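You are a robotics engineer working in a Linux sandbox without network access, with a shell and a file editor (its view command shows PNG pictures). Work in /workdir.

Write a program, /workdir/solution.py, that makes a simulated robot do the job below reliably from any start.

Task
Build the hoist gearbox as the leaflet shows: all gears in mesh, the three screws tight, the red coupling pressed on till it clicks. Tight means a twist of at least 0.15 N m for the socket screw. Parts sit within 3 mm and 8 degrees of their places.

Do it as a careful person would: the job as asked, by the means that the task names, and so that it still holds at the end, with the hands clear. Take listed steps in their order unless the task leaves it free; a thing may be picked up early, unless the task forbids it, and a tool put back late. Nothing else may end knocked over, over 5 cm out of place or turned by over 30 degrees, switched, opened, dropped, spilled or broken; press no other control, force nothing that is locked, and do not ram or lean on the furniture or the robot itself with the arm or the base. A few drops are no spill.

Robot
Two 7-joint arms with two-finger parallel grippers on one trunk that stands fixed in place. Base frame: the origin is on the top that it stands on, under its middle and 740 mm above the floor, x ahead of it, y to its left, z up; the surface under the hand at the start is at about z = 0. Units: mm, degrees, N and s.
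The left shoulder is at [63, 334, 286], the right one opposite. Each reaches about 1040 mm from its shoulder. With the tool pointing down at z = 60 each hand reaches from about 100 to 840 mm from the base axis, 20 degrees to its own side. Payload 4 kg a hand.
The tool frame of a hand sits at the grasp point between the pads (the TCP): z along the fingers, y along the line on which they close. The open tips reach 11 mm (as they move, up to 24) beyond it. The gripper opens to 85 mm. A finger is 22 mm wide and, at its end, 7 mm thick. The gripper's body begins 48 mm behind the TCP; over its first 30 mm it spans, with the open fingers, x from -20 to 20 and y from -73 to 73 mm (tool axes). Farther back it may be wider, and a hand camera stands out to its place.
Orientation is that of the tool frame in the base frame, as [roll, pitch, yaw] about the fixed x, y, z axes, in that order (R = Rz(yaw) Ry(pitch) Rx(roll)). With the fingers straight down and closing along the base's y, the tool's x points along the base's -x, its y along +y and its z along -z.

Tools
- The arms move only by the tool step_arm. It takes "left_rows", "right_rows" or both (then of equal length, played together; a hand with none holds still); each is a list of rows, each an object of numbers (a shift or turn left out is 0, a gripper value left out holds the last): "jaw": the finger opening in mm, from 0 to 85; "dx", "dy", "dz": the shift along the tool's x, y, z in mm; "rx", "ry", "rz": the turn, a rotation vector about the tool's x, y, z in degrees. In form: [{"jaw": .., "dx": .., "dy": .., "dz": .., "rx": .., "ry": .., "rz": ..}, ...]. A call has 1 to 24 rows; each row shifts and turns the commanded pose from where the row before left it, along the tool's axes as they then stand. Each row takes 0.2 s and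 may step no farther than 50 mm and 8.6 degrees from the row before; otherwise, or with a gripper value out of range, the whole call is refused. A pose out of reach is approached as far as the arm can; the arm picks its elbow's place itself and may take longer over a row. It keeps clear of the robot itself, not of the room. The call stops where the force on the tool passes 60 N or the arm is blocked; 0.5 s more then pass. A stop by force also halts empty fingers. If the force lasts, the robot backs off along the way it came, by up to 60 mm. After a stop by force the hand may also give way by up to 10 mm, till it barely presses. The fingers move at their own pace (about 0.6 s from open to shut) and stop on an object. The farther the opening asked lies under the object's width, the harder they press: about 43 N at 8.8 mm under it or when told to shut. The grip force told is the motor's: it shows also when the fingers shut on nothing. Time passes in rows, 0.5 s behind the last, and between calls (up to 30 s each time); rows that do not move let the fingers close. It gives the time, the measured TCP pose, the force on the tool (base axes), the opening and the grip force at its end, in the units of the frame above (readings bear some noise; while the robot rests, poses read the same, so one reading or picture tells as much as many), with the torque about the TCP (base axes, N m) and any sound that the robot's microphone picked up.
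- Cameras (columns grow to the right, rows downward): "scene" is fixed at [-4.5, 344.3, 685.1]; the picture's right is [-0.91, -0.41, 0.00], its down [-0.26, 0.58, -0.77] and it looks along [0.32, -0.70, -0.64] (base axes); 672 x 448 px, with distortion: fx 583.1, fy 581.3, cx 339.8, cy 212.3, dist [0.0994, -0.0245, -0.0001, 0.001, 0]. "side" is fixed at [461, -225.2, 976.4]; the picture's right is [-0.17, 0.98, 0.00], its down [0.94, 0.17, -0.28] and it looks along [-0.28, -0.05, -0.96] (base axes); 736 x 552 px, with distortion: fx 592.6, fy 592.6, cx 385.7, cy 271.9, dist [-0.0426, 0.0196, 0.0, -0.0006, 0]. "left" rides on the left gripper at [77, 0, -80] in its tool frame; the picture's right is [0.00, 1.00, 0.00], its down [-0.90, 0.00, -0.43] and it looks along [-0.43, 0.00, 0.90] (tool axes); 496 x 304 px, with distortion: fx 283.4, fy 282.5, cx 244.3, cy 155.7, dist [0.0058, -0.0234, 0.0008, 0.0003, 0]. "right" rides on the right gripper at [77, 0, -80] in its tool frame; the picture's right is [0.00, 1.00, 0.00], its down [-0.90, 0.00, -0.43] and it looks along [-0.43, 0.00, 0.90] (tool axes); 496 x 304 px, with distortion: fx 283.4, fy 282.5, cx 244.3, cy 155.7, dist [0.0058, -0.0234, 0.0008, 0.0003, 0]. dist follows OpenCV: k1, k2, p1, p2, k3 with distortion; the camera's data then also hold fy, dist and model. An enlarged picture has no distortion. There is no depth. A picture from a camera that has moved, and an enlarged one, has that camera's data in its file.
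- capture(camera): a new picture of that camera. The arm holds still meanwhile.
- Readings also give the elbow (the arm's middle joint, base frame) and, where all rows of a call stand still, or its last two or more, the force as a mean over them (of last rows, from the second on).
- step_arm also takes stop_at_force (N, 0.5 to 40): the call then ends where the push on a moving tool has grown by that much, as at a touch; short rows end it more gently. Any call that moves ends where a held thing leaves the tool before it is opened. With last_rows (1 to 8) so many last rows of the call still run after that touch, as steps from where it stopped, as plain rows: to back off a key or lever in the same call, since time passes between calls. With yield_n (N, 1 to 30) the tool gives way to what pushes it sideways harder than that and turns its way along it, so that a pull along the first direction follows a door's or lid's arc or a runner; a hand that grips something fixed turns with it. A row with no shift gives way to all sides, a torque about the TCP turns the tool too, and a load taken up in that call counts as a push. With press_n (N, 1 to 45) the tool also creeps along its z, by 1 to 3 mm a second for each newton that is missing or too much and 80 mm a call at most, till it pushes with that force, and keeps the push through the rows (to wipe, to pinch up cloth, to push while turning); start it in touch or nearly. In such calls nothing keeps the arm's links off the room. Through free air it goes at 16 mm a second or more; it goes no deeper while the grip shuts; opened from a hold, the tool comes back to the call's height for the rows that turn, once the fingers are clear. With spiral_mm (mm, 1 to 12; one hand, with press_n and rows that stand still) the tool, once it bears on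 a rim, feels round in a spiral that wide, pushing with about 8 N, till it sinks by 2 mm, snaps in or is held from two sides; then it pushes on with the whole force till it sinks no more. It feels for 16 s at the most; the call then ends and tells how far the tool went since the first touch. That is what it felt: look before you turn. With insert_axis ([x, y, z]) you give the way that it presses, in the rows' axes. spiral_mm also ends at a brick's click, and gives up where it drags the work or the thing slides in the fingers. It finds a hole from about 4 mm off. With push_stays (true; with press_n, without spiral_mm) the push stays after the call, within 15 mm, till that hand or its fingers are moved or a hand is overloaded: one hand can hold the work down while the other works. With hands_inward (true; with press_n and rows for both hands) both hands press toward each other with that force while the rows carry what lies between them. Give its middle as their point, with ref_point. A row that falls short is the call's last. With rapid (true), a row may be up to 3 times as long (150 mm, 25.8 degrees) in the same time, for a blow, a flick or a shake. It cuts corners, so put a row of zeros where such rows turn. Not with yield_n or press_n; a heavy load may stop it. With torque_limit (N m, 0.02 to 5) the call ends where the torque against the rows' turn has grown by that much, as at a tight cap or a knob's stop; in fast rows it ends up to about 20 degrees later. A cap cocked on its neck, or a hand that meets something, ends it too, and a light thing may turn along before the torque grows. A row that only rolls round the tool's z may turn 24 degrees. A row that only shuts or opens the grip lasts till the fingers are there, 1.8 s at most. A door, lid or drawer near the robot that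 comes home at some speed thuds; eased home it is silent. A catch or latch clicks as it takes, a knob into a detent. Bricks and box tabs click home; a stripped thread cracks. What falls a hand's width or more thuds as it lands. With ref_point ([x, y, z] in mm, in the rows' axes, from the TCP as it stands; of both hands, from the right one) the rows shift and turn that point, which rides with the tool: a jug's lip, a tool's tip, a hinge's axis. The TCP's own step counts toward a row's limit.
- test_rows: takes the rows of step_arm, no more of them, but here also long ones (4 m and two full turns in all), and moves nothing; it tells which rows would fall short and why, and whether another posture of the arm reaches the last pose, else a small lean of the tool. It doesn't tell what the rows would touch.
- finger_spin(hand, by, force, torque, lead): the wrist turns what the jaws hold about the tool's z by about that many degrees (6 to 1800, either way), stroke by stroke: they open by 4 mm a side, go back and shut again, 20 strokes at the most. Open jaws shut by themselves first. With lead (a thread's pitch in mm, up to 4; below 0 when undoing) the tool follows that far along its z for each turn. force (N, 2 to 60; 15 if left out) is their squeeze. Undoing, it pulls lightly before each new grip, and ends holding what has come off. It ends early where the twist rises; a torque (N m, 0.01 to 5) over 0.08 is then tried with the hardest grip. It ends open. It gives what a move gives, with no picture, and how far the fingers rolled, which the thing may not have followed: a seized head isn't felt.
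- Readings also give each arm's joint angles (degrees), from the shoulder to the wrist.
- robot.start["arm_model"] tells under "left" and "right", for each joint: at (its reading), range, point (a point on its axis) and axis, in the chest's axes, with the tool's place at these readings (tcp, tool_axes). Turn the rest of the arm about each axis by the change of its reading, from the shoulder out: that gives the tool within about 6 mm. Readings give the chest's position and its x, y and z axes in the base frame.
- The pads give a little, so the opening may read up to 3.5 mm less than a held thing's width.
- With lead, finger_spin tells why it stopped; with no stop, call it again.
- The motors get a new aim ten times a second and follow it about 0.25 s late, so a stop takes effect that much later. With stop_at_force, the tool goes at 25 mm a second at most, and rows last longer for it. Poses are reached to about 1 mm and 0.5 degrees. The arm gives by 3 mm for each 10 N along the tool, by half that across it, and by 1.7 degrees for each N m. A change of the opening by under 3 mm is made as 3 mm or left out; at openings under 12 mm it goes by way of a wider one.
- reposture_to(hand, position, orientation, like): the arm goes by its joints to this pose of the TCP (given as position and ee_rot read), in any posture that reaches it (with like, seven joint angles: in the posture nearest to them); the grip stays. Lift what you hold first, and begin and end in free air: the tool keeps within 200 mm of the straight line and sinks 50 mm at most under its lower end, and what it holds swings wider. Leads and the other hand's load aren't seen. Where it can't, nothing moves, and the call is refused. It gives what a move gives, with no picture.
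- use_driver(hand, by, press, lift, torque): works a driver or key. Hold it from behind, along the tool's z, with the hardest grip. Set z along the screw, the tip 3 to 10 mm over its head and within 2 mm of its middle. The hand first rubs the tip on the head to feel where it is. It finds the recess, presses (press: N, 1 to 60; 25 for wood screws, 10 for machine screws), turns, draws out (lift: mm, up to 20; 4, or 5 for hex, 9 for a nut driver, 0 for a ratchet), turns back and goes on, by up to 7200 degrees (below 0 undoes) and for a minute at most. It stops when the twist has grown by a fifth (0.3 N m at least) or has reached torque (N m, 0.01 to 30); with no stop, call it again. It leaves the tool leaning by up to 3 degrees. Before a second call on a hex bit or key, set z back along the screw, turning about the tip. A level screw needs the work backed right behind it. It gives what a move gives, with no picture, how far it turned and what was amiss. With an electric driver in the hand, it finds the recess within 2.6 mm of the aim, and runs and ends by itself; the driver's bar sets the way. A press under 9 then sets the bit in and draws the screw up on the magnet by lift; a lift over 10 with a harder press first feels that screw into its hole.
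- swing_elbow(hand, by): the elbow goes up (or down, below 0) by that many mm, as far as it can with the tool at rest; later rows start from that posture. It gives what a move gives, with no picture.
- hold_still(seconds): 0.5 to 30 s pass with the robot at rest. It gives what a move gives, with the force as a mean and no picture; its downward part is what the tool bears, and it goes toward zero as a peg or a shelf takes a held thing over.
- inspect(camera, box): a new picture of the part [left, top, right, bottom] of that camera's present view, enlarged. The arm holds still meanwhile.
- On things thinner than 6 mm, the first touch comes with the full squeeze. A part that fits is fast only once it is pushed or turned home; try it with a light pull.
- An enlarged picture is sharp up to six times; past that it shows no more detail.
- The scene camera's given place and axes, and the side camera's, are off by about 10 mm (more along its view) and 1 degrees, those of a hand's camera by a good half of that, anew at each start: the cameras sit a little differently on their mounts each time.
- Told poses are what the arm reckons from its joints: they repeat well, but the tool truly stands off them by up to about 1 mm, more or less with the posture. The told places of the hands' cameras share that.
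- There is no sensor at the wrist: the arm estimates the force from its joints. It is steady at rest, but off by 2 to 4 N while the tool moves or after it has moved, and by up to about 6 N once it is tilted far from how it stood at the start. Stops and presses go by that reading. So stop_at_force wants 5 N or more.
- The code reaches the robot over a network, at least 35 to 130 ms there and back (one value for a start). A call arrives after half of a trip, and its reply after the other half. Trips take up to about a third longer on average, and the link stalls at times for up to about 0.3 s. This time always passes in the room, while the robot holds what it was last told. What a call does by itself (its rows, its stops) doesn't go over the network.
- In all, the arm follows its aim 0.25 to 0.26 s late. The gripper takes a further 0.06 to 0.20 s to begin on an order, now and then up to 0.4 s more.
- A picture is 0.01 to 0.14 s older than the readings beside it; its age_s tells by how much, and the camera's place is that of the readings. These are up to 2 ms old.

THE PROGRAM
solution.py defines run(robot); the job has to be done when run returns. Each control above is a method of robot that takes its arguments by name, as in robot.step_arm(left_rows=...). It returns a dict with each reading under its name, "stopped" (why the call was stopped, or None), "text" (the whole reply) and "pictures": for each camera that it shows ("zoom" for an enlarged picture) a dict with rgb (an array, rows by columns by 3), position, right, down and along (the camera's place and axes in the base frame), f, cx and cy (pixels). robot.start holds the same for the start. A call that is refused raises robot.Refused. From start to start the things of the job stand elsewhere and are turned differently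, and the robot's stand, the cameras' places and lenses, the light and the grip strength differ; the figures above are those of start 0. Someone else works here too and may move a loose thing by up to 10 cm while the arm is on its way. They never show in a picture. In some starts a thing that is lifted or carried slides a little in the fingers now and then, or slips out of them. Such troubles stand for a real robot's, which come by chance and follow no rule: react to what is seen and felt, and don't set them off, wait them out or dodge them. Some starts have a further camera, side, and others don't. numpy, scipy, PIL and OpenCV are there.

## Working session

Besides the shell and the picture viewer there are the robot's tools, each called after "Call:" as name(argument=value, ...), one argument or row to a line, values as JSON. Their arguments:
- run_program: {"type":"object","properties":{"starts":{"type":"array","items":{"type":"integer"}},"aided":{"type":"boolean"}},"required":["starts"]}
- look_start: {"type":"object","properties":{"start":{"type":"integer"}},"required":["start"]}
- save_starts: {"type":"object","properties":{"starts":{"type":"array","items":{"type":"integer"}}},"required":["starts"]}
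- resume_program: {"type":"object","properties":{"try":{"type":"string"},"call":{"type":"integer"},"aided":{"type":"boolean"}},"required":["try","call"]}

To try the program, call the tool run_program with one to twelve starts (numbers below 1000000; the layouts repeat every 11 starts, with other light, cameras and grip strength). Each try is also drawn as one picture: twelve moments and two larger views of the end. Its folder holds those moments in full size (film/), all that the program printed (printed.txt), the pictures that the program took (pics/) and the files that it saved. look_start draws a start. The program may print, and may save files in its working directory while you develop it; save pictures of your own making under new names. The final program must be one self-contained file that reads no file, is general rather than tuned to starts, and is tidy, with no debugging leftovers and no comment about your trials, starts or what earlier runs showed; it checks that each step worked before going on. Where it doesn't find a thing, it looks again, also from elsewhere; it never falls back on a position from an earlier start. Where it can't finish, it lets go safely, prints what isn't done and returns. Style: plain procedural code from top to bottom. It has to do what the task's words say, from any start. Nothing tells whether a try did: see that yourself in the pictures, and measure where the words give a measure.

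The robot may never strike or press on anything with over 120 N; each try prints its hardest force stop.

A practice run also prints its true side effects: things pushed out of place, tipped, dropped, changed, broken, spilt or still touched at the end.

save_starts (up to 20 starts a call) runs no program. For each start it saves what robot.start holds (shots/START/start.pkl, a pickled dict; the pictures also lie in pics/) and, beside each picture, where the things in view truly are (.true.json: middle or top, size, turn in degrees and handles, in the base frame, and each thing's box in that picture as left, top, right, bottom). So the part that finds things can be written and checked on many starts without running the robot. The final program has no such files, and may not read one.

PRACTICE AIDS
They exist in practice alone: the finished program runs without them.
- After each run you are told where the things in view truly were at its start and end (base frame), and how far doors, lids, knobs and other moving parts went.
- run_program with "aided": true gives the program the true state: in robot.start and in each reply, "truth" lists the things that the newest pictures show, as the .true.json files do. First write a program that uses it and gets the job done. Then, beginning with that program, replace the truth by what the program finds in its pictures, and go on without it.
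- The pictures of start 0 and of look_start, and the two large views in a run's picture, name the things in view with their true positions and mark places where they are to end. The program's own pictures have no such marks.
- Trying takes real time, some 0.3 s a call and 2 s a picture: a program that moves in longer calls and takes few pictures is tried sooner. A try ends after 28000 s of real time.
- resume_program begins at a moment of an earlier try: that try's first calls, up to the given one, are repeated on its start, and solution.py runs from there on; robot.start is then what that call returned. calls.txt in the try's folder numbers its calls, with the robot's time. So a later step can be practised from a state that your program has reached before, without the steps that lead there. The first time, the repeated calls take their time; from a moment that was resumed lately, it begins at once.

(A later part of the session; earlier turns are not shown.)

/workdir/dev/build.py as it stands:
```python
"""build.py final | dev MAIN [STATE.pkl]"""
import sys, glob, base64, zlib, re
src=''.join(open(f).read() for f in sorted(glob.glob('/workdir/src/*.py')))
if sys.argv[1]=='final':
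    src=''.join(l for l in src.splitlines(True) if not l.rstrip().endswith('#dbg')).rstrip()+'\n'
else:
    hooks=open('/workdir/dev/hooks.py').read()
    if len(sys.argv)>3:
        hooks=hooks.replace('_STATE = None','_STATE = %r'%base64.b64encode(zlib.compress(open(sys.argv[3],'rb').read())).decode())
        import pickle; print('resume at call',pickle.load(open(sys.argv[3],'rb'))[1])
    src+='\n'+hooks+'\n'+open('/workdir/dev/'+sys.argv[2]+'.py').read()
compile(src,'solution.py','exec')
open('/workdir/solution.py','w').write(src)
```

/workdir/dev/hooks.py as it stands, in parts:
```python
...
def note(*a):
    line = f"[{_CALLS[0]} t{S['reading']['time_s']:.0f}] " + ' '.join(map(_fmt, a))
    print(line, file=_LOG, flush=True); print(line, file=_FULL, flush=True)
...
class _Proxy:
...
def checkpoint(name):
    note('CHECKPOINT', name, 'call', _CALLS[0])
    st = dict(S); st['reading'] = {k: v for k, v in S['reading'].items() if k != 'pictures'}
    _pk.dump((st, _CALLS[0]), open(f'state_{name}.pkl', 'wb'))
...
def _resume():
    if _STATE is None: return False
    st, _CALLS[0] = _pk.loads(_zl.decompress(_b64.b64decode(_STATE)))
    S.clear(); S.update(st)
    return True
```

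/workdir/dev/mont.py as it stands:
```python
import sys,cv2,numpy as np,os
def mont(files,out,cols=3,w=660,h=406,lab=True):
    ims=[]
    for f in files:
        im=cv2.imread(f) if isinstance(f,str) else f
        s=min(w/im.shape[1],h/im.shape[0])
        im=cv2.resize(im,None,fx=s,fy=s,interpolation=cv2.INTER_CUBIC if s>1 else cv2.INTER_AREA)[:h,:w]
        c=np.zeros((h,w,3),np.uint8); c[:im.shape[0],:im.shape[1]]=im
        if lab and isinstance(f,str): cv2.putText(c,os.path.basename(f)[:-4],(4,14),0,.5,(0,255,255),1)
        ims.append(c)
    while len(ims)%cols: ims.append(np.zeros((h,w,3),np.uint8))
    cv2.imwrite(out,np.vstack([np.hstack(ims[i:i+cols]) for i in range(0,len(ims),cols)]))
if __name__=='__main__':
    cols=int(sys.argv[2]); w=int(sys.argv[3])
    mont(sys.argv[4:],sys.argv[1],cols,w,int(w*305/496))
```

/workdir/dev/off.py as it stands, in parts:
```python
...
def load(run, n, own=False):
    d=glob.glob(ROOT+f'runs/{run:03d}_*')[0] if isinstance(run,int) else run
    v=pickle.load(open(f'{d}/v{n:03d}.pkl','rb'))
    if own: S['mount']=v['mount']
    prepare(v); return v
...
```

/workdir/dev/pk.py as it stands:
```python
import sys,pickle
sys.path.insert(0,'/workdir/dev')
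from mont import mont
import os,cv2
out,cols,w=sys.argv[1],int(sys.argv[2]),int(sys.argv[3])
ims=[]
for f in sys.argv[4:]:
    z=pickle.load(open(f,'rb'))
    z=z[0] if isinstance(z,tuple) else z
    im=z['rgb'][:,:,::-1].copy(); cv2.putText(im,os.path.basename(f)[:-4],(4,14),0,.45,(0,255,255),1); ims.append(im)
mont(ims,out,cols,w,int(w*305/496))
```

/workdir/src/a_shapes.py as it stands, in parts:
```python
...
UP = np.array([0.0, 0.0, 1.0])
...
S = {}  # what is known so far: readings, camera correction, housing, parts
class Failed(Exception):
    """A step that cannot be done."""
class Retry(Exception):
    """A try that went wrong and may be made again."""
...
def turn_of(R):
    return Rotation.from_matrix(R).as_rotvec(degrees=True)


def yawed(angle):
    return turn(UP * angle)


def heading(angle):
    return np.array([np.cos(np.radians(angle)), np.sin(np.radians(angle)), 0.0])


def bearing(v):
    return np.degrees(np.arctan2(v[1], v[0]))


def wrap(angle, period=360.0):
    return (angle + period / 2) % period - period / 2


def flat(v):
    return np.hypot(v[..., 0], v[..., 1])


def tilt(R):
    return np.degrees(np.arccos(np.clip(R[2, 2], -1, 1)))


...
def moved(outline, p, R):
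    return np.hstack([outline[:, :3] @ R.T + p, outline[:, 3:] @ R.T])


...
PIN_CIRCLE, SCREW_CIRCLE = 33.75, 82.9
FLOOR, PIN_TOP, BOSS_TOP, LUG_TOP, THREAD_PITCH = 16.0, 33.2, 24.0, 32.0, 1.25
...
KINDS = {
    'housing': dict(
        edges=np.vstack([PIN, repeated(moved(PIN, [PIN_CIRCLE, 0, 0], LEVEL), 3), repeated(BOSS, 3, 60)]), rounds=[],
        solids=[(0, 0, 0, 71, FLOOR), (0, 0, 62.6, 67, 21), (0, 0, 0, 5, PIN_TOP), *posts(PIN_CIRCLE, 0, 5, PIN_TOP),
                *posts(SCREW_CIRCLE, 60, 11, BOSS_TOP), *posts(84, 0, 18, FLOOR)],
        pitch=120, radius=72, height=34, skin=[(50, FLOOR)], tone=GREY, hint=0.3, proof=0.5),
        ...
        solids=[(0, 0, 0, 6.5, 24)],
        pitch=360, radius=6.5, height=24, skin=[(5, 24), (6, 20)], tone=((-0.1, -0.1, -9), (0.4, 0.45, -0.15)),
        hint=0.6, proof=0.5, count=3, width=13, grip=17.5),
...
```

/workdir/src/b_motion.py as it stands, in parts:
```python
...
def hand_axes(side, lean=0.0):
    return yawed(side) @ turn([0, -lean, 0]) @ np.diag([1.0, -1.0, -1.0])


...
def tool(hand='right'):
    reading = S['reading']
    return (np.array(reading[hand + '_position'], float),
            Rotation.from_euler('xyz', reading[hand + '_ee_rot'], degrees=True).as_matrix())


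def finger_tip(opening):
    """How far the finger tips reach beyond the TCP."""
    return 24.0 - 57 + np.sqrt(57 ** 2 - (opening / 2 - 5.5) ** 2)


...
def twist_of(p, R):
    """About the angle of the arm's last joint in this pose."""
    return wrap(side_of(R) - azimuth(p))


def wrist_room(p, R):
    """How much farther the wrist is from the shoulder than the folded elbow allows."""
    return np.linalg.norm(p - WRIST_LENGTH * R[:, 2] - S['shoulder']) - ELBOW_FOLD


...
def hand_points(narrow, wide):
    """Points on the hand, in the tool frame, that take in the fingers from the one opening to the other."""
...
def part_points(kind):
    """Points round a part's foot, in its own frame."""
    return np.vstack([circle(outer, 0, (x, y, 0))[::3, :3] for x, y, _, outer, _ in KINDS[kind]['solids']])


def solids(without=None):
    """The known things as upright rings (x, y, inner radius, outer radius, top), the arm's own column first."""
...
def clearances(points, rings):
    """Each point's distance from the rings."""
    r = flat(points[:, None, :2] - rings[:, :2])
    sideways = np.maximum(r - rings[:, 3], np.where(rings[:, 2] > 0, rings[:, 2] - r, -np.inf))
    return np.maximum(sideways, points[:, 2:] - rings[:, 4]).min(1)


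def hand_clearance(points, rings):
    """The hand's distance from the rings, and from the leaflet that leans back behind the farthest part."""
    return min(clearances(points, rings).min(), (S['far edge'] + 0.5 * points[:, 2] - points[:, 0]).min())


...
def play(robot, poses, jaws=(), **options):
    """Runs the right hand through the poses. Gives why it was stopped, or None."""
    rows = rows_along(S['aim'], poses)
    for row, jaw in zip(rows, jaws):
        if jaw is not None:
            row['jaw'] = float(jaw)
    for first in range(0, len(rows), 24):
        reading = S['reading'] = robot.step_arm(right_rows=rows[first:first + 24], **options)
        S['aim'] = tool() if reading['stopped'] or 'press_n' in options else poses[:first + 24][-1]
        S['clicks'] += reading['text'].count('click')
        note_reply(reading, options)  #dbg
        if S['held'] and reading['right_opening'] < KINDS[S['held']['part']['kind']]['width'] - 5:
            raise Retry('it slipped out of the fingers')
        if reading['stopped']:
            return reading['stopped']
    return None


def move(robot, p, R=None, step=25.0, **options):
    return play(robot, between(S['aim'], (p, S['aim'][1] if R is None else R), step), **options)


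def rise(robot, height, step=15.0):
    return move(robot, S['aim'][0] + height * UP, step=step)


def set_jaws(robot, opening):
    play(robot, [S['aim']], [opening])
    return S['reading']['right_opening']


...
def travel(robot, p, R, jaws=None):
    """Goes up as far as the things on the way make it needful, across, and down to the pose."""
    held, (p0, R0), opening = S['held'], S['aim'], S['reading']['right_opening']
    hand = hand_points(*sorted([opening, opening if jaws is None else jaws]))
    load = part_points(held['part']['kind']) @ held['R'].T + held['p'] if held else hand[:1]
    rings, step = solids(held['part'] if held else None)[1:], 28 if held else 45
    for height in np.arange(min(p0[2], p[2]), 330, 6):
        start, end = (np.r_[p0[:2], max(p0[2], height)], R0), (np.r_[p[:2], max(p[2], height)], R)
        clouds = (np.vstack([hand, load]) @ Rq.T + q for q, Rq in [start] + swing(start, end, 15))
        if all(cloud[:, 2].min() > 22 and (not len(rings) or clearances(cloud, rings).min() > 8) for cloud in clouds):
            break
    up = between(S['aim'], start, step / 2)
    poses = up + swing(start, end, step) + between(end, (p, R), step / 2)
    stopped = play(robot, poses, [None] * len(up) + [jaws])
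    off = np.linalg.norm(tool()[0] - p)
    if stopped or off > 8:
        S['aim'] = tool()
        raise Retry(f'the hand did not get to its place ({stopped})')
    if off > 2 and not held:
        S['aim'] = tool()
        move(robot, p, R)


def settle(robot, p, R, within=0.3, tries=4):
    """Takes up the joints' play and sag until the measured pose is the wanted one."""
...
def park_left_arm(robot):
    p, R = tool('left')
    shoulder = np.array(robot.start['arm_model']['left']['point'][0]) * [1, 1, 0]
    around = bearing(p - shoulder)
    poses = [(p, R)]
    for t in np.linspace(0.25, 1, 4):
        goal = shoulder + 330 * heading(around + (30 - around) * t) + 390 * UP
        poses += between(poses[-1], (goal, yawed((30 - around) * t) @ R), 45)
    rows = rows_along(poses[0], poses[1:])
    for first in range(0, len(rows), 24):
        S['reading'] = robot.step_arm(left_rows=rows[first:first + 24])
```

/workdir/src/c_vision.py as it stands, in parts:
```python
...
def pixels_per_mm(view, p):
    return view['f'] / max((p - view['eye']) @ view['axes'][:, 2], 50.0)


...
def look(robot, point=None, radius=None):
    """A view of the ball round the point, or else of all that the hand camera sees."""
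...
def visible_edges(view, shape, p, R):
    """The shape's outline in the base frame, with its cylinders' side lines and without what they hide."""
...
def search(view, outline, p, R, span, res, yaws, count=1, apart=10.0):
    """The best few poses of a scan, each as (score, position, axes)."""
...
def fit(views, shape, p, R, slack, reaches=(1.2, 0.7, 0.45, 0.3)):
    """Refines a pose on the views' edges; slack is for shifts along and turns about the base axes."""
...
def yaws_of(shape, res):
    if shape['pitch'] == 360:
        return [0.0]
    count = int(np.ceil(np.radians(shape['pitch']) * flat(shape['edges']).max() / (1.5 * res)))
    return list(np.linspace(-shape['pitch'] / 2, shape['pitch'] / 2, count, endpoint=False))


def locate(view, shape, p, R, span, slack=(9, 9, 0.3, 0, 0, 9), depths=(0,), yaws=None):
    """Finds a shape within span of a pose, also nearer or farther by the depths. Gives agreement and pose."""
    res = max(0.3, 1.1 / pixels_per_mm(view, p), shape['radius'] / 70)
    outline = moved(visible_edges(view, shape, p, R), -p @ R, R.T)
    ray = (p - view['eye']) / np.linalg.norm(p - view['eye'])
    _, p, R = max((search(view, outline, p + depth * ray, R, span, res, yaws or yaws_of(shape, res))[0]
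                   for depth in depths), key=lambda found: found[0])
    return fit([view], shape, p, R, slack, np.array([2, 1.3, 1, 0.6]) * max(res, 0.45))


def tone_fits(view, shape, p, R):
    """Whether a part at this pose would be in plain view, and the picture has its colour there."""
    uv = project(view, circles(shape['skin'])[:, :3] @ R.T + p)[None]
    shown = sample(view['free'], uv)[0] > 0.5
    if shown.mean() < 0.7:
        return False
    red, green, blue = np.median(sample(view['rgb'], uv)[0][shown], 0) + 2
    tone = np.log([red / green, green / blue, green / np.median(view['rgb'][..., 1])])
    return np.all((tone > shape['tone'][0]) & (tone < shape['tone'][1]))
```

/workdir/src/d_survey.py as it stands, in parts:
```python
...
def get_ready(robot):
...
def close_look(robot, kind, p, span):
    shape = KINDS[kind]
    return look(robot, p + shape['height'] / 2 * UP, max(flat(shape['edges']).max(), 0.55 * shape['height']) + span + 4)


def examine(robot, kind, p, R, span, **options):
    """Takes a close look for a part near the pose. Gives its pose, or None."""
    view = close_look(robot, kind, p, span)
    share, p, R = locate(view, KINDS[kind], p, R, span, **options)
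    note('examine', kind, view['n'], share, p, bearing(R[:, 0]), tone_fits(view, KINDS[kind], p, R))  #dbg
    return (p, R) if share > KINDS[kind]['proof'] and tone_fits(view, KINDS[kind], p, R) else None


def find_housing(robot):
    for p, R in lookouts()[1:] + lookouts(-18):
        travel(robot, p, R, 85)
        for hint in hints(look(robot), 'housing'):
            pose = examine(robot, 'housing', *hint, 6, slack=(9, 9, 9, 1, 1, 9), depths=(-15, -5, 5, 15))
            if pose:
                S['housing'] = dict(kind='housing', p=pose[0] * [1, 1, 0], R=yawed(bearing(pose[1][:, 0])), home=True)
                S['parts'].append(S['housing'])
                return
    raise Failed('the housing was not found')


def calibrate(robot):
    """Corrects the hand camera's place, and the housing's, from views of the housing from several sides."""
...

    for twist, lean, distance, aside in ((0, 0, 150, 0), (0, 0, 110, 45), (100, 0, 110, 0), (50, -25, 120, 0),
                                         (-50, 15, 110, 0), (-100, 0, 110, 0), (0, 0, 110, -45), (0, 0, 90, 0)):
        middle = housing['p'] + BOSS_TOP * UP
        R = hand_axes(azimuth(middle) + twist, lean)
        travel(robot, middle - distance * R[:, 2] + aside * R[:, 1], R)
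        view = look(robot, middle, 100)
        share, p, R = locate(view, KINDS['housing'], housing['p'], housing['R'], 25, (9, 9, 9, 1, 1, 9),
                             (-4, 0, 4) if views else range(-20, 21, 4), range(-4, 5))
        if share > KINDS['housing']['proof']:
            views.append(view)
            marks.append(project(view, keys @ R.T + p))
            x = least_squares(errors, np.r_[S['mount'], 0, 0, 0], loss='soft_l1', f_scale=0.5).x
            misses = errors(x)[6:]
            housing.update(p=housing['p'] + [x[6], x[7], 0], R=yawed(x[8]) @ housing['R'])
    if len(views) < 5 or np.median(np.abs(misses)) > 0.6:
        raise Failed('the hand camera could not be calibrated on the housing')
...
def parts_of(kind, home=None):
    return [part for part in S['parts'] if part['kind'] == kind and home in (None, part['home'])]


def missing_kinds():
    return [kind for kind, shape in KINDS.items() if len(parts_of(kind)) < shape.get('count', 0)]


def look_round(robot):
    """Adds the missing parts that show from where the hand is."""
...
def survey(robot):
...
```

```bash
cd /workdir && python3 - <<'E'
import pickle
d=pickle.load(open('/workdir/shots/0/start.pkl','rb'))
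print(d['arm_model']['right']['range'])
s=open('src/c_vision.py').read()
i=s.index('def locate'); j=s.index('def tone_fits')
s=s[:i]+'''def locate(view, shape, p, R, span, slack=(9, 9, 0.3, 0, 0, 9), shifts=(0,), yaws=None):
    """Finds a shape within span of a pose, which may also be off by one of the shifts. Gives agreement and pose."""
    res = max(0.3, 1.1 / pixels_per_mm(view, p), shape['radius'] / 70)
    outline = moved(visible_edges(view, shape, p, R), -p @ R, R.T)
    _, p, R = max((search(view, outline, p + shift, R, span, res, yaws or yaws_of(shape, res))[0] for shift in shifts),
                  key=lambda found: found[0])
    slack = np.multiply(slack, [1, 1, 1, 1, 1, shape['pitch'] < 360])
    return fit([view], shape, p, R, slack, np.array([2, 1.3, 1, 0.6]) * max(res, 0.45))


def along_sight(p, distances):
    """Shifts along the hand camera's line of sight to the point."""
    sight = p - tool()[0] - tool()[1] @ S['lens']['offset']
    return np.outer(distances, sight / np.linalg.norm(sight))


'''+s[j:]
open('src/c_vision.py','w').write(s)
s=open('src/d_survey.py').read()
s=s.replace("depths=(-15, -5, 5, 15))","shifts=along_sight(hint[0], (-15, -5, 5, 15)))")
s=s.replace("(-4, 0, 4) if views else range(-20, 21, 4), range(-4, 5))","along_sight(middle, (-4, 0, 4) if views else range(-20, 21, 4)), range(-4, 5))")
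s=s.replace("""        travel(robot, p, R, 85)
        look_round(robot)
""","""        travel(robot, p, R, 85)
        look_round(robot)
""")
open('src/d_survey.py','w').write(s)
s=open('src/a_shapes.py').read()
s=s.replace("(0.4, 0.45, -0.15)","(0.4, 0.45, 0.1)")
s=s.replace('''def tilt(R):''','''def joined(outer, inner):
    """A pose given in the frame of another pose, in that one's frame."""
    return outer[0] + outer[1] @ inner[0], outer[1] @ inner[1]


def inverse(pose):
    return -pose[0] @ pose[1], pose[1].T


def tilt(R):''')
open('src/a_shapes.py','w').write(s)
s=open('src/b_motion.py').read()
s=s.replace("load = part_points(held['part']['kind']) @ held['R'].T + held['p'] if held else hand[:1]","load = part_points(held['kind']) @ held['in hand'][1].T + held['in hand'][0] if held else hand[:1]")
s=s.replace("solids(held['part'] if held else None)[1:]","solids(held)[1:]").replace("KINDS[S['held']['part']['kind']]","KINDS[S['held']['kind']]")
open('src/b_motion.py','w').write(s)
E
cat > src/e_handle.py <<'E'
# ---------------------------------------------------------------- handling the parts

JAW_ROOM = 8.0  # how much wider than a part the jaws open
RING_WALL, SCREW_ASIDE = 56.07, 6.5  # where the pads' middle goes: from the ring's axis; beside a screw's


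def pose_of(part):
    return part['p'], part['R']


def held_pose():
    return joined(tool(), S['held']['in hand'])


def tool_for(p, R):
    """The tool's pose that puts the held part at this pose."""
    return joined((p, R), inverse(S['held']['in hand']))


def best_pose(poses, part, wide, least=0.5):
    """Of these tool poses the one that is in reach and has most room, with the least lean and twist; or None."""
    hand, rings = hand_points(KINDS[part['kind']]['width'], wide), solids(part)
    best, best_merit = None, -np.inf
    for p, R in poses:
        cost = abs(twist_of(p, R)) / 60 + tilt(-R) / 5
        if wrist_room(p, R) > 6 and abs(twist_of(p, R)) < 130 and 6 - cost > best_merit:
            room = hand_clearance(hand @ R.T + p, rings)
            if room > least and min(room, 6) - cost > best_merit:
                best, best_merit = (p, R), min(room, 6) - cost
    return best


def grips(part, leans):
    """The tool poses in which the part can be gripped: gears on a tooth, the cover with two lugs in view."""
    kind, shape = part['kind'], KINDS[part['kind']]
    first, step = {'ring': (90, shape['pitch']), 'planet': (90, 12), 'cover': (60, 120)}.get(kind, (0, 10))
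    offsets = {'ring': [(0, RING_WALL), (0, -RING_WALL)], 'screw': [(SCREW_ASIDE, 0)]}.get(kind, [(0, 0)])
    for lean, side, (x, y) in itertools.product(leans, bearing(part['R'][:, 0]) + first + np.arange(0, 359, step), offsets):
        R, slant = hand_axes(side, lean), 11 * np.sin(np.radians(lean))
        height = abs(slant) + (3 if lean and shape['grip'] < 10 else shape['grip'])
        yield part['p'] + yawed(side) @ [x + 0.8 * slant, y, height] - finger_tip(shape['width']) * R[:, 2], R


def forget(part):
    S['parts'] = [other for other in S['parts'] if other is not part]


def pick(robot, part, grip):
    """Looks at the part once more, grips it and lifts it a little."""
    shape = KINDS[part['kind']]
    on_part = joined(inverse(pose_of(part)), grip)
    above = shape['height'] - shape['grip']
    travel(robot, grip[0] + (above + 24) * UP, grip[1], shape['width'] + JAW_ROOM)
    pose = examine(robot, part['kind'], *pose_of(part), 6)
    if not pose:
        forget(part)
        raise Retry('it is no longer where it was')
    part['p'], part['R'] = pose
    p, R = joined(pose, on_part)
    move(robot, p + (above + 4) * UP, R, 12)
    settle(robot, p + (above + 4) * UP, R, 0.6)
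    if move(robot, S['aim'][0] + (p[2] - tool()[0][2]) * UP, step=5, stop_at_force=9):
        rise(robot, above + 10)
        raise Retry('the fingers met something')
    before = tool()
    opening = set_jaws(robot, 0)
    note('grip', part['kind'], 'lean', tilt(-R), 'twist', twist_of(p, R), 'off', (before[0] - p) @ R, (tool()[0] - p) @ R, opening)  #dbg
    if not shape['width'] - 4 < opening < shape['width'] + 1.5:
        set_jaws(robot, shape['width'] + JAW_ROOM)
        rise(robot, above + 10)
        raise Retry('the grip missed')
    offset, axes = joined(inverse(tool()), pose)
    offset[1] = inverse(on_part)[0][1]
    part['in hand'], S['held'] = (offset, axes), part
    rise(robot, 12, 5)


def let_go(robot, room=JAW_ROOM):
    part, shape = S['held'], KINDS[S['held']['kind']]
    part['p'], part['R'] = held_pose()
    S['held'] = None
    set_jaws(robot, shape['width'] + room)
    rise(robot, shape['height'] - shape['grip'] + 24, 10)


def check_grip(robot):
    """Measures how the held part sits in the fingers."""
    part, (p, R) = S['held'], held_pose()
    view = close_look(robot, part['kind'], p, 3)
    small = KINDS[part['kind']]['radius'] < 10
    share, p_seen, R_seen = locate(view, KINDS[part['kind']], p, R, 3, (9, 9, 0.02 if small else 0.2, 0.2, 0.2, 9))
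    note('in hand', part['kind'], view['n'], share, (p_seen - p) @ tool()[1], turn_of(R_seen @ R.T) @ tool()[1])  #dbg
    part['in hand'] = joined(inverse(tool()), (p_seen, R_seen))


def lower(robot, z, force=8, step=2.0):
    """Lowers the held part until its foot is at z or it meets something. Gives how far it is still above z."""
    stopped = move(robot, S['aim'][0] + (z - 0.6 - held_pose()[0][2]) * UP, step=step, stop_at_force=force)
    note('lower', bool(stopped), held_pose()[0], S['reading']['right_wrist_force'])  #dbg
    return held_pose()[0][2] - z


def free_spots(part):
    """Places among the known things, in reach of an upright hand, the roomiest and nearest first."""
    spots = np.array([S['shoulder'] * [1, 1, 0] + radius * heading(around)
                      for radius in range(270, 380, 8) for around in np.arange(-90, 110, 1.5)])
    spots = spots[S['table'].find_simplex(spots[:, :2]) >= 0]
    rings = solids(part)
    rings[:, 4] = -np.inf
    rings[:, 4] = np.inf
    room = clearances(spots, rings) - KINDS[part['kind']]['radius']
    return spots[np.argsort(0.02 * flat(spots - part['p']) - np.minimum(room, 30))[:200:5]]


def set_down(robot):
    """Stands the held part on a free place of the table."""
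    part = S['held']
    for spot in free_spots(part):
        pose = best_pose([tool_for(spot, yawed(yaw)) for yaw in range(0, 360, 10)], part, KINDS[part['kind']]['width'] + JAW_ROOM, 3)
        if pose:
            travel(robot, pose[0] + 25 * UP, pose[1])
            rise(robot, -18, 9)
            lower(robot, -1)
            let_go(robot)
            part['p'][2], part['R'] = 0, yawed(bearing(part['R'][:, 0]))
            return
    raise Failed('there is no free place on the table')


def take(robot, kind):
    """Takes a loose part of this kind in an upright grip. One that stands too near the arm is moved out first."""
    if kind in missing_kinds():
        look_round(robot)
        survey(robot)
    wide = KINDS[kind]['width'] + JAW_ROOM
    loose = sorted(parts_of(kind, False), key=lambda part: -flat(part['p'] - S['shoulder']))
    if not loose:
        raise Retry('none was found')
    for leans in ([0], [-10, 10, -20, 20, -28, 28, -36, 36, 44]):
        for part in loose:
            grip = best_pose(grips(part, leans), part, wide)
            if grip:
                pick(robot, part, grip)
                if leans == [0]:
                    return part
                set_down(robot)
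                return take(robot, kind)
    raise Failed('there is no room to grip it')


def bring_over(robot, seat, yaws, entry, release):
    """Carries the held part over its seat, with its foot just above entry. release is its height when let go."""
    part, wide = S['held'], KINDS[S['held']['kind']]['width'] + 5
    pose = best_pose([tool_for(np.r_[seat[:2], release], yawed(yaw)) for yaw in yaws], part, wide, -1)
    if not pose:
        raise Failed('the hand has no room at its place')
    goal = np.r_[seat[:2], entry + 3], joined(pose, part['in hand'])[1]
    travel(robot, tool_for(*goal)[0] + 6 * UP, pose[1])
    check_grip(robot)
    view = look(robot, S['housing']['p'] + BOSS_TOP * UP, 95)  #dbg
    share, p, _ = fit([view], KINDS['housing'], *pose_of(S['housing']), (1, 1, 0, 0, 0, 0))  #dbg
    note('site', view['n'], share, p - S['housing']['p'], 'twist', twist_of(*pose))  #dbg
    move(robot, *tool_for(*goal), 6)
    settle(robot, *tool_for(*goal))
    note('over', held_pose()[0] - goal[0], turn_of(held_pose()[1] @ goal[1].T))  #dbg


def feel_in(robot, z, twist):
    """Works the held part down to z under a light push, circling and twisting. Gives how far it is still above z."""
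    start = held_pose()
    for size in (0.5, 1.0, 1.6):
        if held_pose()[0][2] - z < 1.2:
            break
        (p, R), height = S['aim'], held_pose()[0][2]
        poses = [(np.r_[start[0][:2], height] + size * heading(60 * i), yawed(size * twist * np.sin(i * np.pi / 4)) @ start[1])
                 for i in range(15)] + [(np.r_[start[0][:2], height], start[1])]
        play(robot, [tool_for(*pose) for pose in poses], press_n=7)
        note('feel', size, held_pose()[0], S['reading']['right_wrist_force'])  #dbg
    return held_pose()[0][2] - z


def height_over_seat(robot, part, seat):
    """Looks how far a part that was let go stands over its seat. Gives None if it is not there."""
    shape = KINDS[part['kind']]
    view = close_look(robot, part['kind'], seat + 4 * UP, 6)
    share, p, R = locate(view, shape, seat, yawed(bearing(part['R'][:, 0])), 1.0, (0.03, 0.03, 9, 0.2, 0.2, 9),
                         np.outer(np.arange(0, 18, 1.5), UP))
    note('seated', part['kind'], view['n'], share, p - seat, turn_of(R))  #dbg
    if share < shape['proof'] or flat(p - seat) > 2:
        return None
    part['p'], part['R'] = p, R
    return p[2] - seat[2]


E
sed -i '/rings\[:, 4\] = -np.inf/d' src/e_handle.py
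python3 - <<'E'
s=open('/workdir/src/e_handle.py').read()
s=s.replace("""    rings[:, 4] = np.inf
""","""    rings[:, 4] = 300
""")
open('/workdir/src/e_handle.py','w').write(s)
E
cat > src/f_steps.py <<'E'
# ---------------------------------------------------------------- the leaflet's steps

def on_housing(radius, angle, z):
    return S['housing']['p'] + S['housing']['R'] @ (radius * heading(angle)) + z * UP


def mark_table():
    points = np.vstack([part_points(part['kind']) @ part['R'].T + part['p'] for part in S['parts']])
    S['table'] = Delaunay(points[:, :2])
    S['far edge'] = max(part['p'][0] + KINDS[part['kind']]['radius'] for part in S['parts'])


def put_in(robot, kind, seat, yaws, entry, release, twist=0.0):
    part = take(robot, kind)
    bring_over(robot, seat, yaws, entry, release)
    if lower(robot, release) > 1.2 and feel_in(robot, release, twist) > 1.2:
        raise Failed('stuck')
    let_go(robot, 5)
    height = height_over_seat(robot, part, seat)
    if height is None or height > 1.5:
        raise Failed('not seated')
    part['home'] = True
    return part


def fit_bushes(robot):
    for radius, angle in ((0, 0), (PIN_CIRCLE, 0), (PIN_CIRCLE, 120), (PIN_CIRCLE, 240)):
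        put_in(robot, 'bush', on_housing(radius, angle, FLOOR), range(0, 360, 10), PIN_TOP, FLOOR)


def fit_ring(robot):
    put_in(robot, 'ring', on_housing(0, 0, FLOOR), range(0, 360, 4), 22, FLOOR, 1.0)


def fit_planets(robot):
    ring = parts_of('ring')[0]
    for angle in (0, 120, 240):
        seat = on_housing(PIN_CIRCLE, angle, FLOOR)
        towards = bearing(seat - S['housing']['p'])
        yaw = towards - 24 * ((towards - bearing(ring['R'][:, 0])) * 42 / 360 + 0.5)
        put_in(robot, 'planet', seat, yaw + np.arange(0, 360, 24), 34, 27, 3.0)


def fit_sun(robot):
    phases = []
    for planet in parts_of('planet'):
        towards = bearing(planet['p'] - S['housing']['p'])
        phases.append(towards - 30 * (0.5 - (towards + 180 - bearing(planet['R'][:, 0])) / 24))
    yaw = bearing(sum(heading(12 * phase) for phase in phases)) / 12
    note('sun phases', wrap(np.array(phases) - yaw, 30))  #dbg
    put_in(robot, 'sun', on_housing(0, 0, FLOOR), yaw + np.arange(0, 360, 30), PIN_TOP, FLOOR, 4.0)


def fit_cover(robot):
    put_in(robot, 'cover', on_housing(0, 0, FLOOR), bearing(S['housing']['R'][:, 0]) + np.array([60, 180, 300]), 93, FLOOR)


E
cat > dev/t_steps.py <<'E'
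def run(robot):
    robot = _Proxy(robot); t = _time.time()
    try:
        if not _resume():
            get_ready(robot)
            find_housing(robot)
            calibrate(robot)
            survey(robot)
            checkpoint('survey')
        if 'table' not in S: mark_table()
        for kind, step in (('bush', fit_bushes), ('ring', fit_ring), ('planet', fit_planets), ('sun', fit_sun), ('cover', fit_cover)):
            if parts_of(kind, False):
                step(robot)
                checkpoint(kind)
    except Exception:
        print(_tb.format_exc()[-700:])
    print(_time.time() - t, _time.process_time())
E
python3 dev/build.py dev t_steps runs/010_start0/state_survey.pkl
```

```text
[[-175.0, 175.0], [-126.0, 126.0], [-175.0, 175.0], [2.0, 145.0], [-175.0, 175.0], [-117.0, 117.0], [-175.0, 175.0]]
resume at call 51
```

Call:
resume_program(
  try="runs/010_start0",
  call=51,
)

```text
start 0: the program ran to its end; ended at 244 s after 116 calls; force stops 0; side effects: none; picture: runs/011_start0/film.png
truly, at the start (base frame, mm): bronze bush middle [171.0, -205.0, 8.0], turned -59.0 degrees; bronze bush middle [225.0, -207.0, 8.0], turned -126.0 degrees; bronze bush middle [214.0, -304.0, 8.0], turned -116.0 degrees; bronze bush middle [222.0, -260.0, 8.0], turned -102.0 degrees; planet gear middle [136.0, -145.0, 8.0], turned -75.0 degrees; planet gear middle [135.0, -263.0, 8.0], turned -94.0 degrees; planet gear middle [179.0, -367.0, 8.0], turned -65.0 degrees; sun gear shaft middle [210.0, -486.0, 38.0], turned -81.0 degrees; ring gear middle [371.0, -463.0, 9.0], turned -82.0 degrees; gearbox cover middle [384.0, -280.0, 27.0], turned -30.0 degrees; socket screw middle [395.0, -35.0, 22.0], turned -90.0 degrees; socket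 screw middle [395.0, -75.0, 22.0], turned -90.0 degrees; socket screw middle [395.0, -115.0, 22.0], turned -90.0 degrees; drive coupling middle [266.0, -501.0, 15.0], turned -87.0 degrees; leaflet middle [584.0, -215.0, 133.0], turned -90.0 degrees; hex key middle [455.0, -75.0, 13.0], turned -90.0 degrees
truly, at the end (base frame, mm): bronze bush middle [238.0, -61.0, 24.0], turned -29.0 degrees; bronze bush middle [255.0, -90.0, 24.0], turned -135.0 degrees; bronze bush middle [364.0, -454.0, 8.0], turned -155.0 degrees; bronze bush middle [288.0, -90.0, 24.0], turned -81.0 degrees; planet gear middle [136.0, -145.0, 8.0], turned -75.0 degrees; planet gear middle [135.0, -263.0, 8.0], turned -94.0 degrees; planet gear middle [179.0, -367.0, 8.0], turned -65.0 degrees; sun gear shaft middle [210.0, -486.0, 38.0], turned -81.0 degrees; ring gear middle [388.0, -438.0, 9.0], turned -83.0 degrees; gearbox cover middle [384.0, -280.0, 27.0], turned -30.0 degrees; socket screw middle [395.0, -35.0, 22.0], turned -90.0 degrees; socket screw middle [395.0, -75.0, 22.0], turned -90.0 degrees; socket screw middle [395.0, -115.0, 22.0], turned -90.0 degrees; drive coupling middle [266.0, -501.0, 15.0], turned -87.0 degrees; leaflet middle [584.0, -215.0, 133.0], turned -90.0 degrees; hex key middle [455.0, -75.0, 13.0], turned -90.0 degrees
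k (most recent call last):
  File "solution.py", line 1012, in run
    step(robot)
    ~~~~^^^^^^^
  File "solution.py", line 927, in fit_bushes
    put_in(robot, 'bush', on_housing(radius, angle, FLOOR), range(0, 360, 10), PIN_TOP, FLOOR)
    ~~~~~~^^^^^^^^^^^^^^^^^^^^^^^^^^^^^^^^^^^^^^^^^^^^^^^^^^^^^^^^^^^^^^^^^^^^^^^^^^^^^^^^^^^^
  File "solution.py", line 913, in put_in
    part = take(robot, kind)
  File "solution.py", line 852, in take
    return take(robot, kind)
  File "solution.py", line 848, in take
    pick(robot, part, grip)
    ~~~~^^^^^^^^^^^^^^^^^^^
  File "solution.py", line 770, in pick
    raise Retry('the fingers met something')
<run_path>.Retry: the fingers met something

118.90851426124573 2.216218159
```

```bash
cd /workdir && ls runs | tail -3 && cat runs/011_start0/log.txt && tail -8 runs/011_start0/full.txt | cut -c1-330; wc -l solution.py src/*.py
```

```text
010_start3
010_start5
011_start0
[53 t111] examine bush 0 0.97 [ 224.8  -207.93    0.17] -0.20 True
[57 t115] grip bush lean 10.00 twist 32.92 off [0.68 0.3  0.35] [0.42 0.5  0.3 ] 15.90
[61 t121] lower False [ 357.66 -147.81    0.27] [-2.1, 0.6, 4.8]
[65 t126] examine bush 1 0.93 [ 357.55 -148.01    0.05] -39.90 True
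[69 t130] grip bush lean 0.00 twist -1.32 off [-0.61 -0.25 -0.11] [-0.45 -0.51 -0.01] 15.90
[72 t134] in hand bush 2 0.98 [-0.17  0.11 -0.01] [-0.    0.01 -0.  ]
[73 t134] site 3 0.69 [ 0.03 -0.04  0.  ] twist 8.89
[78 t138] over [ 0.84  0.62 -0.24] [0.2  0.11 0.3 ]
[79 t141] lower False [254.59 -90.56  16.06] [-1.3, 1.5, 1.7]
[82 t144] seated bush 4 0.93 [ 0.3  -0.05  0.08] [ 0.12 -0.01 -9.7 ]
[84 t146] examine bush 5 0.98 [ 221.04 -260.72    0.48] -0.78 True
[88 t151] grip bush lean 20.00 twist -3.88 off [ 0.11 -0.08  0.  ] [ 0.14 -0.18 -0.01] 15.90
[92 t157] lower False [ 358.04 -147.93    0.5 ] [-2.0, 0.9, 7.3]
[96 t161] examine bush 6 0.94 [ 358.23 -147.77    0.2 ] 9.79 True
[101 t167] grip bush lean 0.00 twist -1.61 off [0.17 0.25 0.25] [0.26 0.3  0.05] 15.90
[104 t170] in hand bush 7 0.97 [-0.01  0.07 -0.  ] [-0.05  0.05 -0.  ]
[105 t170] site 8 0.69 [-0.04 -0.04  0.  ] twist -6.28
[107 t172] over [-0.12 -0.2   0.01] [-0.07  0.   -0.11]
[108 t175] lower False [287.87 -90.13  16.21] [-0.5, 1.6, 2.1]
[111 t177] seated bush 9 0.96 [-0.27 -0.11  0.01] [ 0.1   0.04 19.89]
[114 t180] examine bush 10 0.96 [ 170.3  -205.4     0.32] 1.36 True
[118 t185] grip bush lean 20.00 twist 2.83 off [0.51 0.62 0.11] [ 0.53  0.7  -0.  ] 15.10
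[122 t191] lower False [ 358.55 -146.22    0.23] [-1.7, 0.1, 5.7]
[126 t196] examine bush 11 0.94 [ 358.72 -146.07    0.06] -19.98 True
[133 t203] grip bush lean 0.00 twist -1.57 off [ 0.23 -0.64 -0.19] [ 0.18 -0.55 -0.19] 15.10
[136 t207] in hand bush 12 1.00 [ 0.36  0.   -0.  ] [0.04 0.22 0.  ]
[137 t207] site 13 0.68 [ 0.36  0.17 -0.  ] twist 23.59
[141 t211] over [0.25 0.09 0.37] [0.12 0.02 0.02]
[142 t214] lower False [237.87 -61.39  15.97] [-1.0, 1.1, 3.3]
[145 t216] seated bush 14 0.95 [ 0.4  -0.1   0.19] [ 0.01 -0.1  30.02]
[147 t220] examine bush 15 0.97 [ 213.41 -304.35    0.39] -0.69 True
[154 t227] grip bush lean 20.00 twist -0.10 off [-0.23  0.31  0.78] [-0.28  0.41  0.69] 15.90
[158 t233] lower False [ 362.83 -453.82    0.31] [-0.7, -0.5, 3.4]
[162 t238] examine bush 16 0.93 [ 362.76 -454.14    0.31] -39.92 True
   #160 [366.7, -455.6, 63.2] [179.4, 20.1, -30.0] F[-0.1, 1.6, 0.5] T[-0.11, -0.03, -0.21] o23.5 g0.0 j[-2, 42, 33, 109, -24, 58, 19]  
   #161 [364.4, -452.7, 63.8] [179.9, 0.1, -20.0] F[-1.2, 2.5, -0.2] T[-0.46, -0.14, -0.01] o23.5 g0.1 j[-1, 30, 28, 128, -29, 29, 32]  
[162 t238] examine bush 16 0.93 [ 362.76 -454.14    0.31] -39.92 True
   #163 [363.2, -453.1, 43.9] [179.8, 0.3, -20.0] F[-0.9, 1.3, 1.0] T[-0.34, -0.02, -0.1] o23.5 g0.1 j[-4, 32, 25, 129, -32, 25, 34]  
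   #164 [363.8, -454.0, 44.8] [-179.9, 0.0, -19.6] F[-0.4, 1.3, 0.8] T[-0.28, 0.09, -0.11] o23.5 g0.0 j[-4, 32, 24, 129, -32, 25, 35]  
   #165 [362.7, -454.4, 44.4] [-179.9, 0.0, -19.6] F[-0.2, 0.4, 0.9] T[-0.12, 0.19, -0.01] o23.5 g0.1 j[-5, 32, 24, 129, -32, 25, 35]  
   #166 [364.2, -454.4, 34.3] [180.0, 0.0, -20.1] F[-0.6, 1.8, 2.9] T[-0.18, -0.17, -0.13] o23.5 g0.0 j[-6, 34, 22, 129, -33, 23, 36] {'stop_at_force': 9} stopped in row 4 (right hand): the force on the tool changed by as much as was asked; the commanded pose now lies on the row's line, as far along as the tool got
   #167 [362.4, -454.5, 55.5] [-179.9, 0.0, -20.1] F[-2.5, 1.3, 0.6] T[-0.21, -0.43, -0.06] o23.5 g0.2 j[-3, 30, 26, 129, -30, 27, 33]  
 1016 solution.py
  168 src/a_shapes.py
  196 src/b_motion.py
  224 src/c_vision.py
  118 src/d_survey.py
  193 src/e_handle.py
   57 src/f_steps.py
 1972 total
```

```bash
cd /workdir && python3 dev/pk.py v/m.png 4 496 runs/011_start0/v0{00,01,02,03,04,14,15,16}.pkl; grep -n "#15[4-9]" runs/011_start0/full.txt | cut -c1-250; python3 - <<'E'
import pickle
st,_=pickle.load(open('/workdir/runs/010_start0/state_survey.pkl','rb'))
for p in st['parts']: print(p['kind'],p['p'].round(1))
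E
```

```text
118:   #154 [218.1, -304.0, 29.1] [179.7, 20.0, 9.3] F[-2.2, 2.8, 1.8] T[-0.26, -0.21, 0.02] o15.9 g42.5 j[23, 35, 19, 141, -21, 27, 24]  
120:   #155 [218.4, -303.9, 41.3] [179.7, 20.0, 9.3] F[-0.2, 1.4, 0.3] T[-0.42, 0.09, -0.1] o15.9 g42.8 j[25, 33, 21, 141, -19, 30, 22]  
121:   #156 [366.6, -456.6, 53.1] [179.4, 20.2, -30.1] F[-1.5, 0.5, 0.2] T[-0.05, -0.02, -0.08] o15.9 g42.8 j[-2, 43, 32, 109, -24, 57, 19]  
122:   #157 [365.9, -455.6, 34.6] [179.4, 20.2, -30.0] F[-0.9, 0.3, 0.8] T[0.04, -0.04, 0.16] o15.9 g43.0 j[-3, 45, 31, 109, -26, 55, 20]  
123:   #158 [367.1, -456.0, 29.0] [179.5, 20.2, -30.0] F[-0.7, -0.5, 3.4] T[0.14, 0.03, 0.02] o15.9 g42.9 j[-3, 46, 32, 109, -27, 54, 21] {'stop_at_force': 8} 
125:   #159 [367.2, -456.0, 29.0] [179.4, 20.2, -30.0] F[-0.4, -0.8, -1.2] T[0.13, 0.03, 0.0] o23.5 g0.1 j[-3, 46, 32, 109, -27, 54, 21]  
housing [254.3 -90.3   0. ]
planet [ 1.782e+02 -3.667e+02 -3.000e-01]
planet [ 134.1 -262.9   -0.3]
coupling [ 2.655e+02 -5.008e+02 -3.000e-01]
sun [ 2.093e+02 -4.852e+02 -2.000e-01]
bush [ 213.4 -304.5    0. ]
bush [ 220.8 -260.7    0. ]
bush [ 224.2 -207.9    0. ]
planet [ 135.  -145.4   -0.2]
bush [ 1.704e+02 -2.057e+02  1.000e-01]
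screw [394.2 -35.1  10. ]
cover [ 3.892e+02 -2.704e+02 -3.000e-01]
screw [ 393.9 -115.6   10. ]
screw [393.9 -75.3  10. ]
ring [ 370.3 -463.2   -0.6]
```

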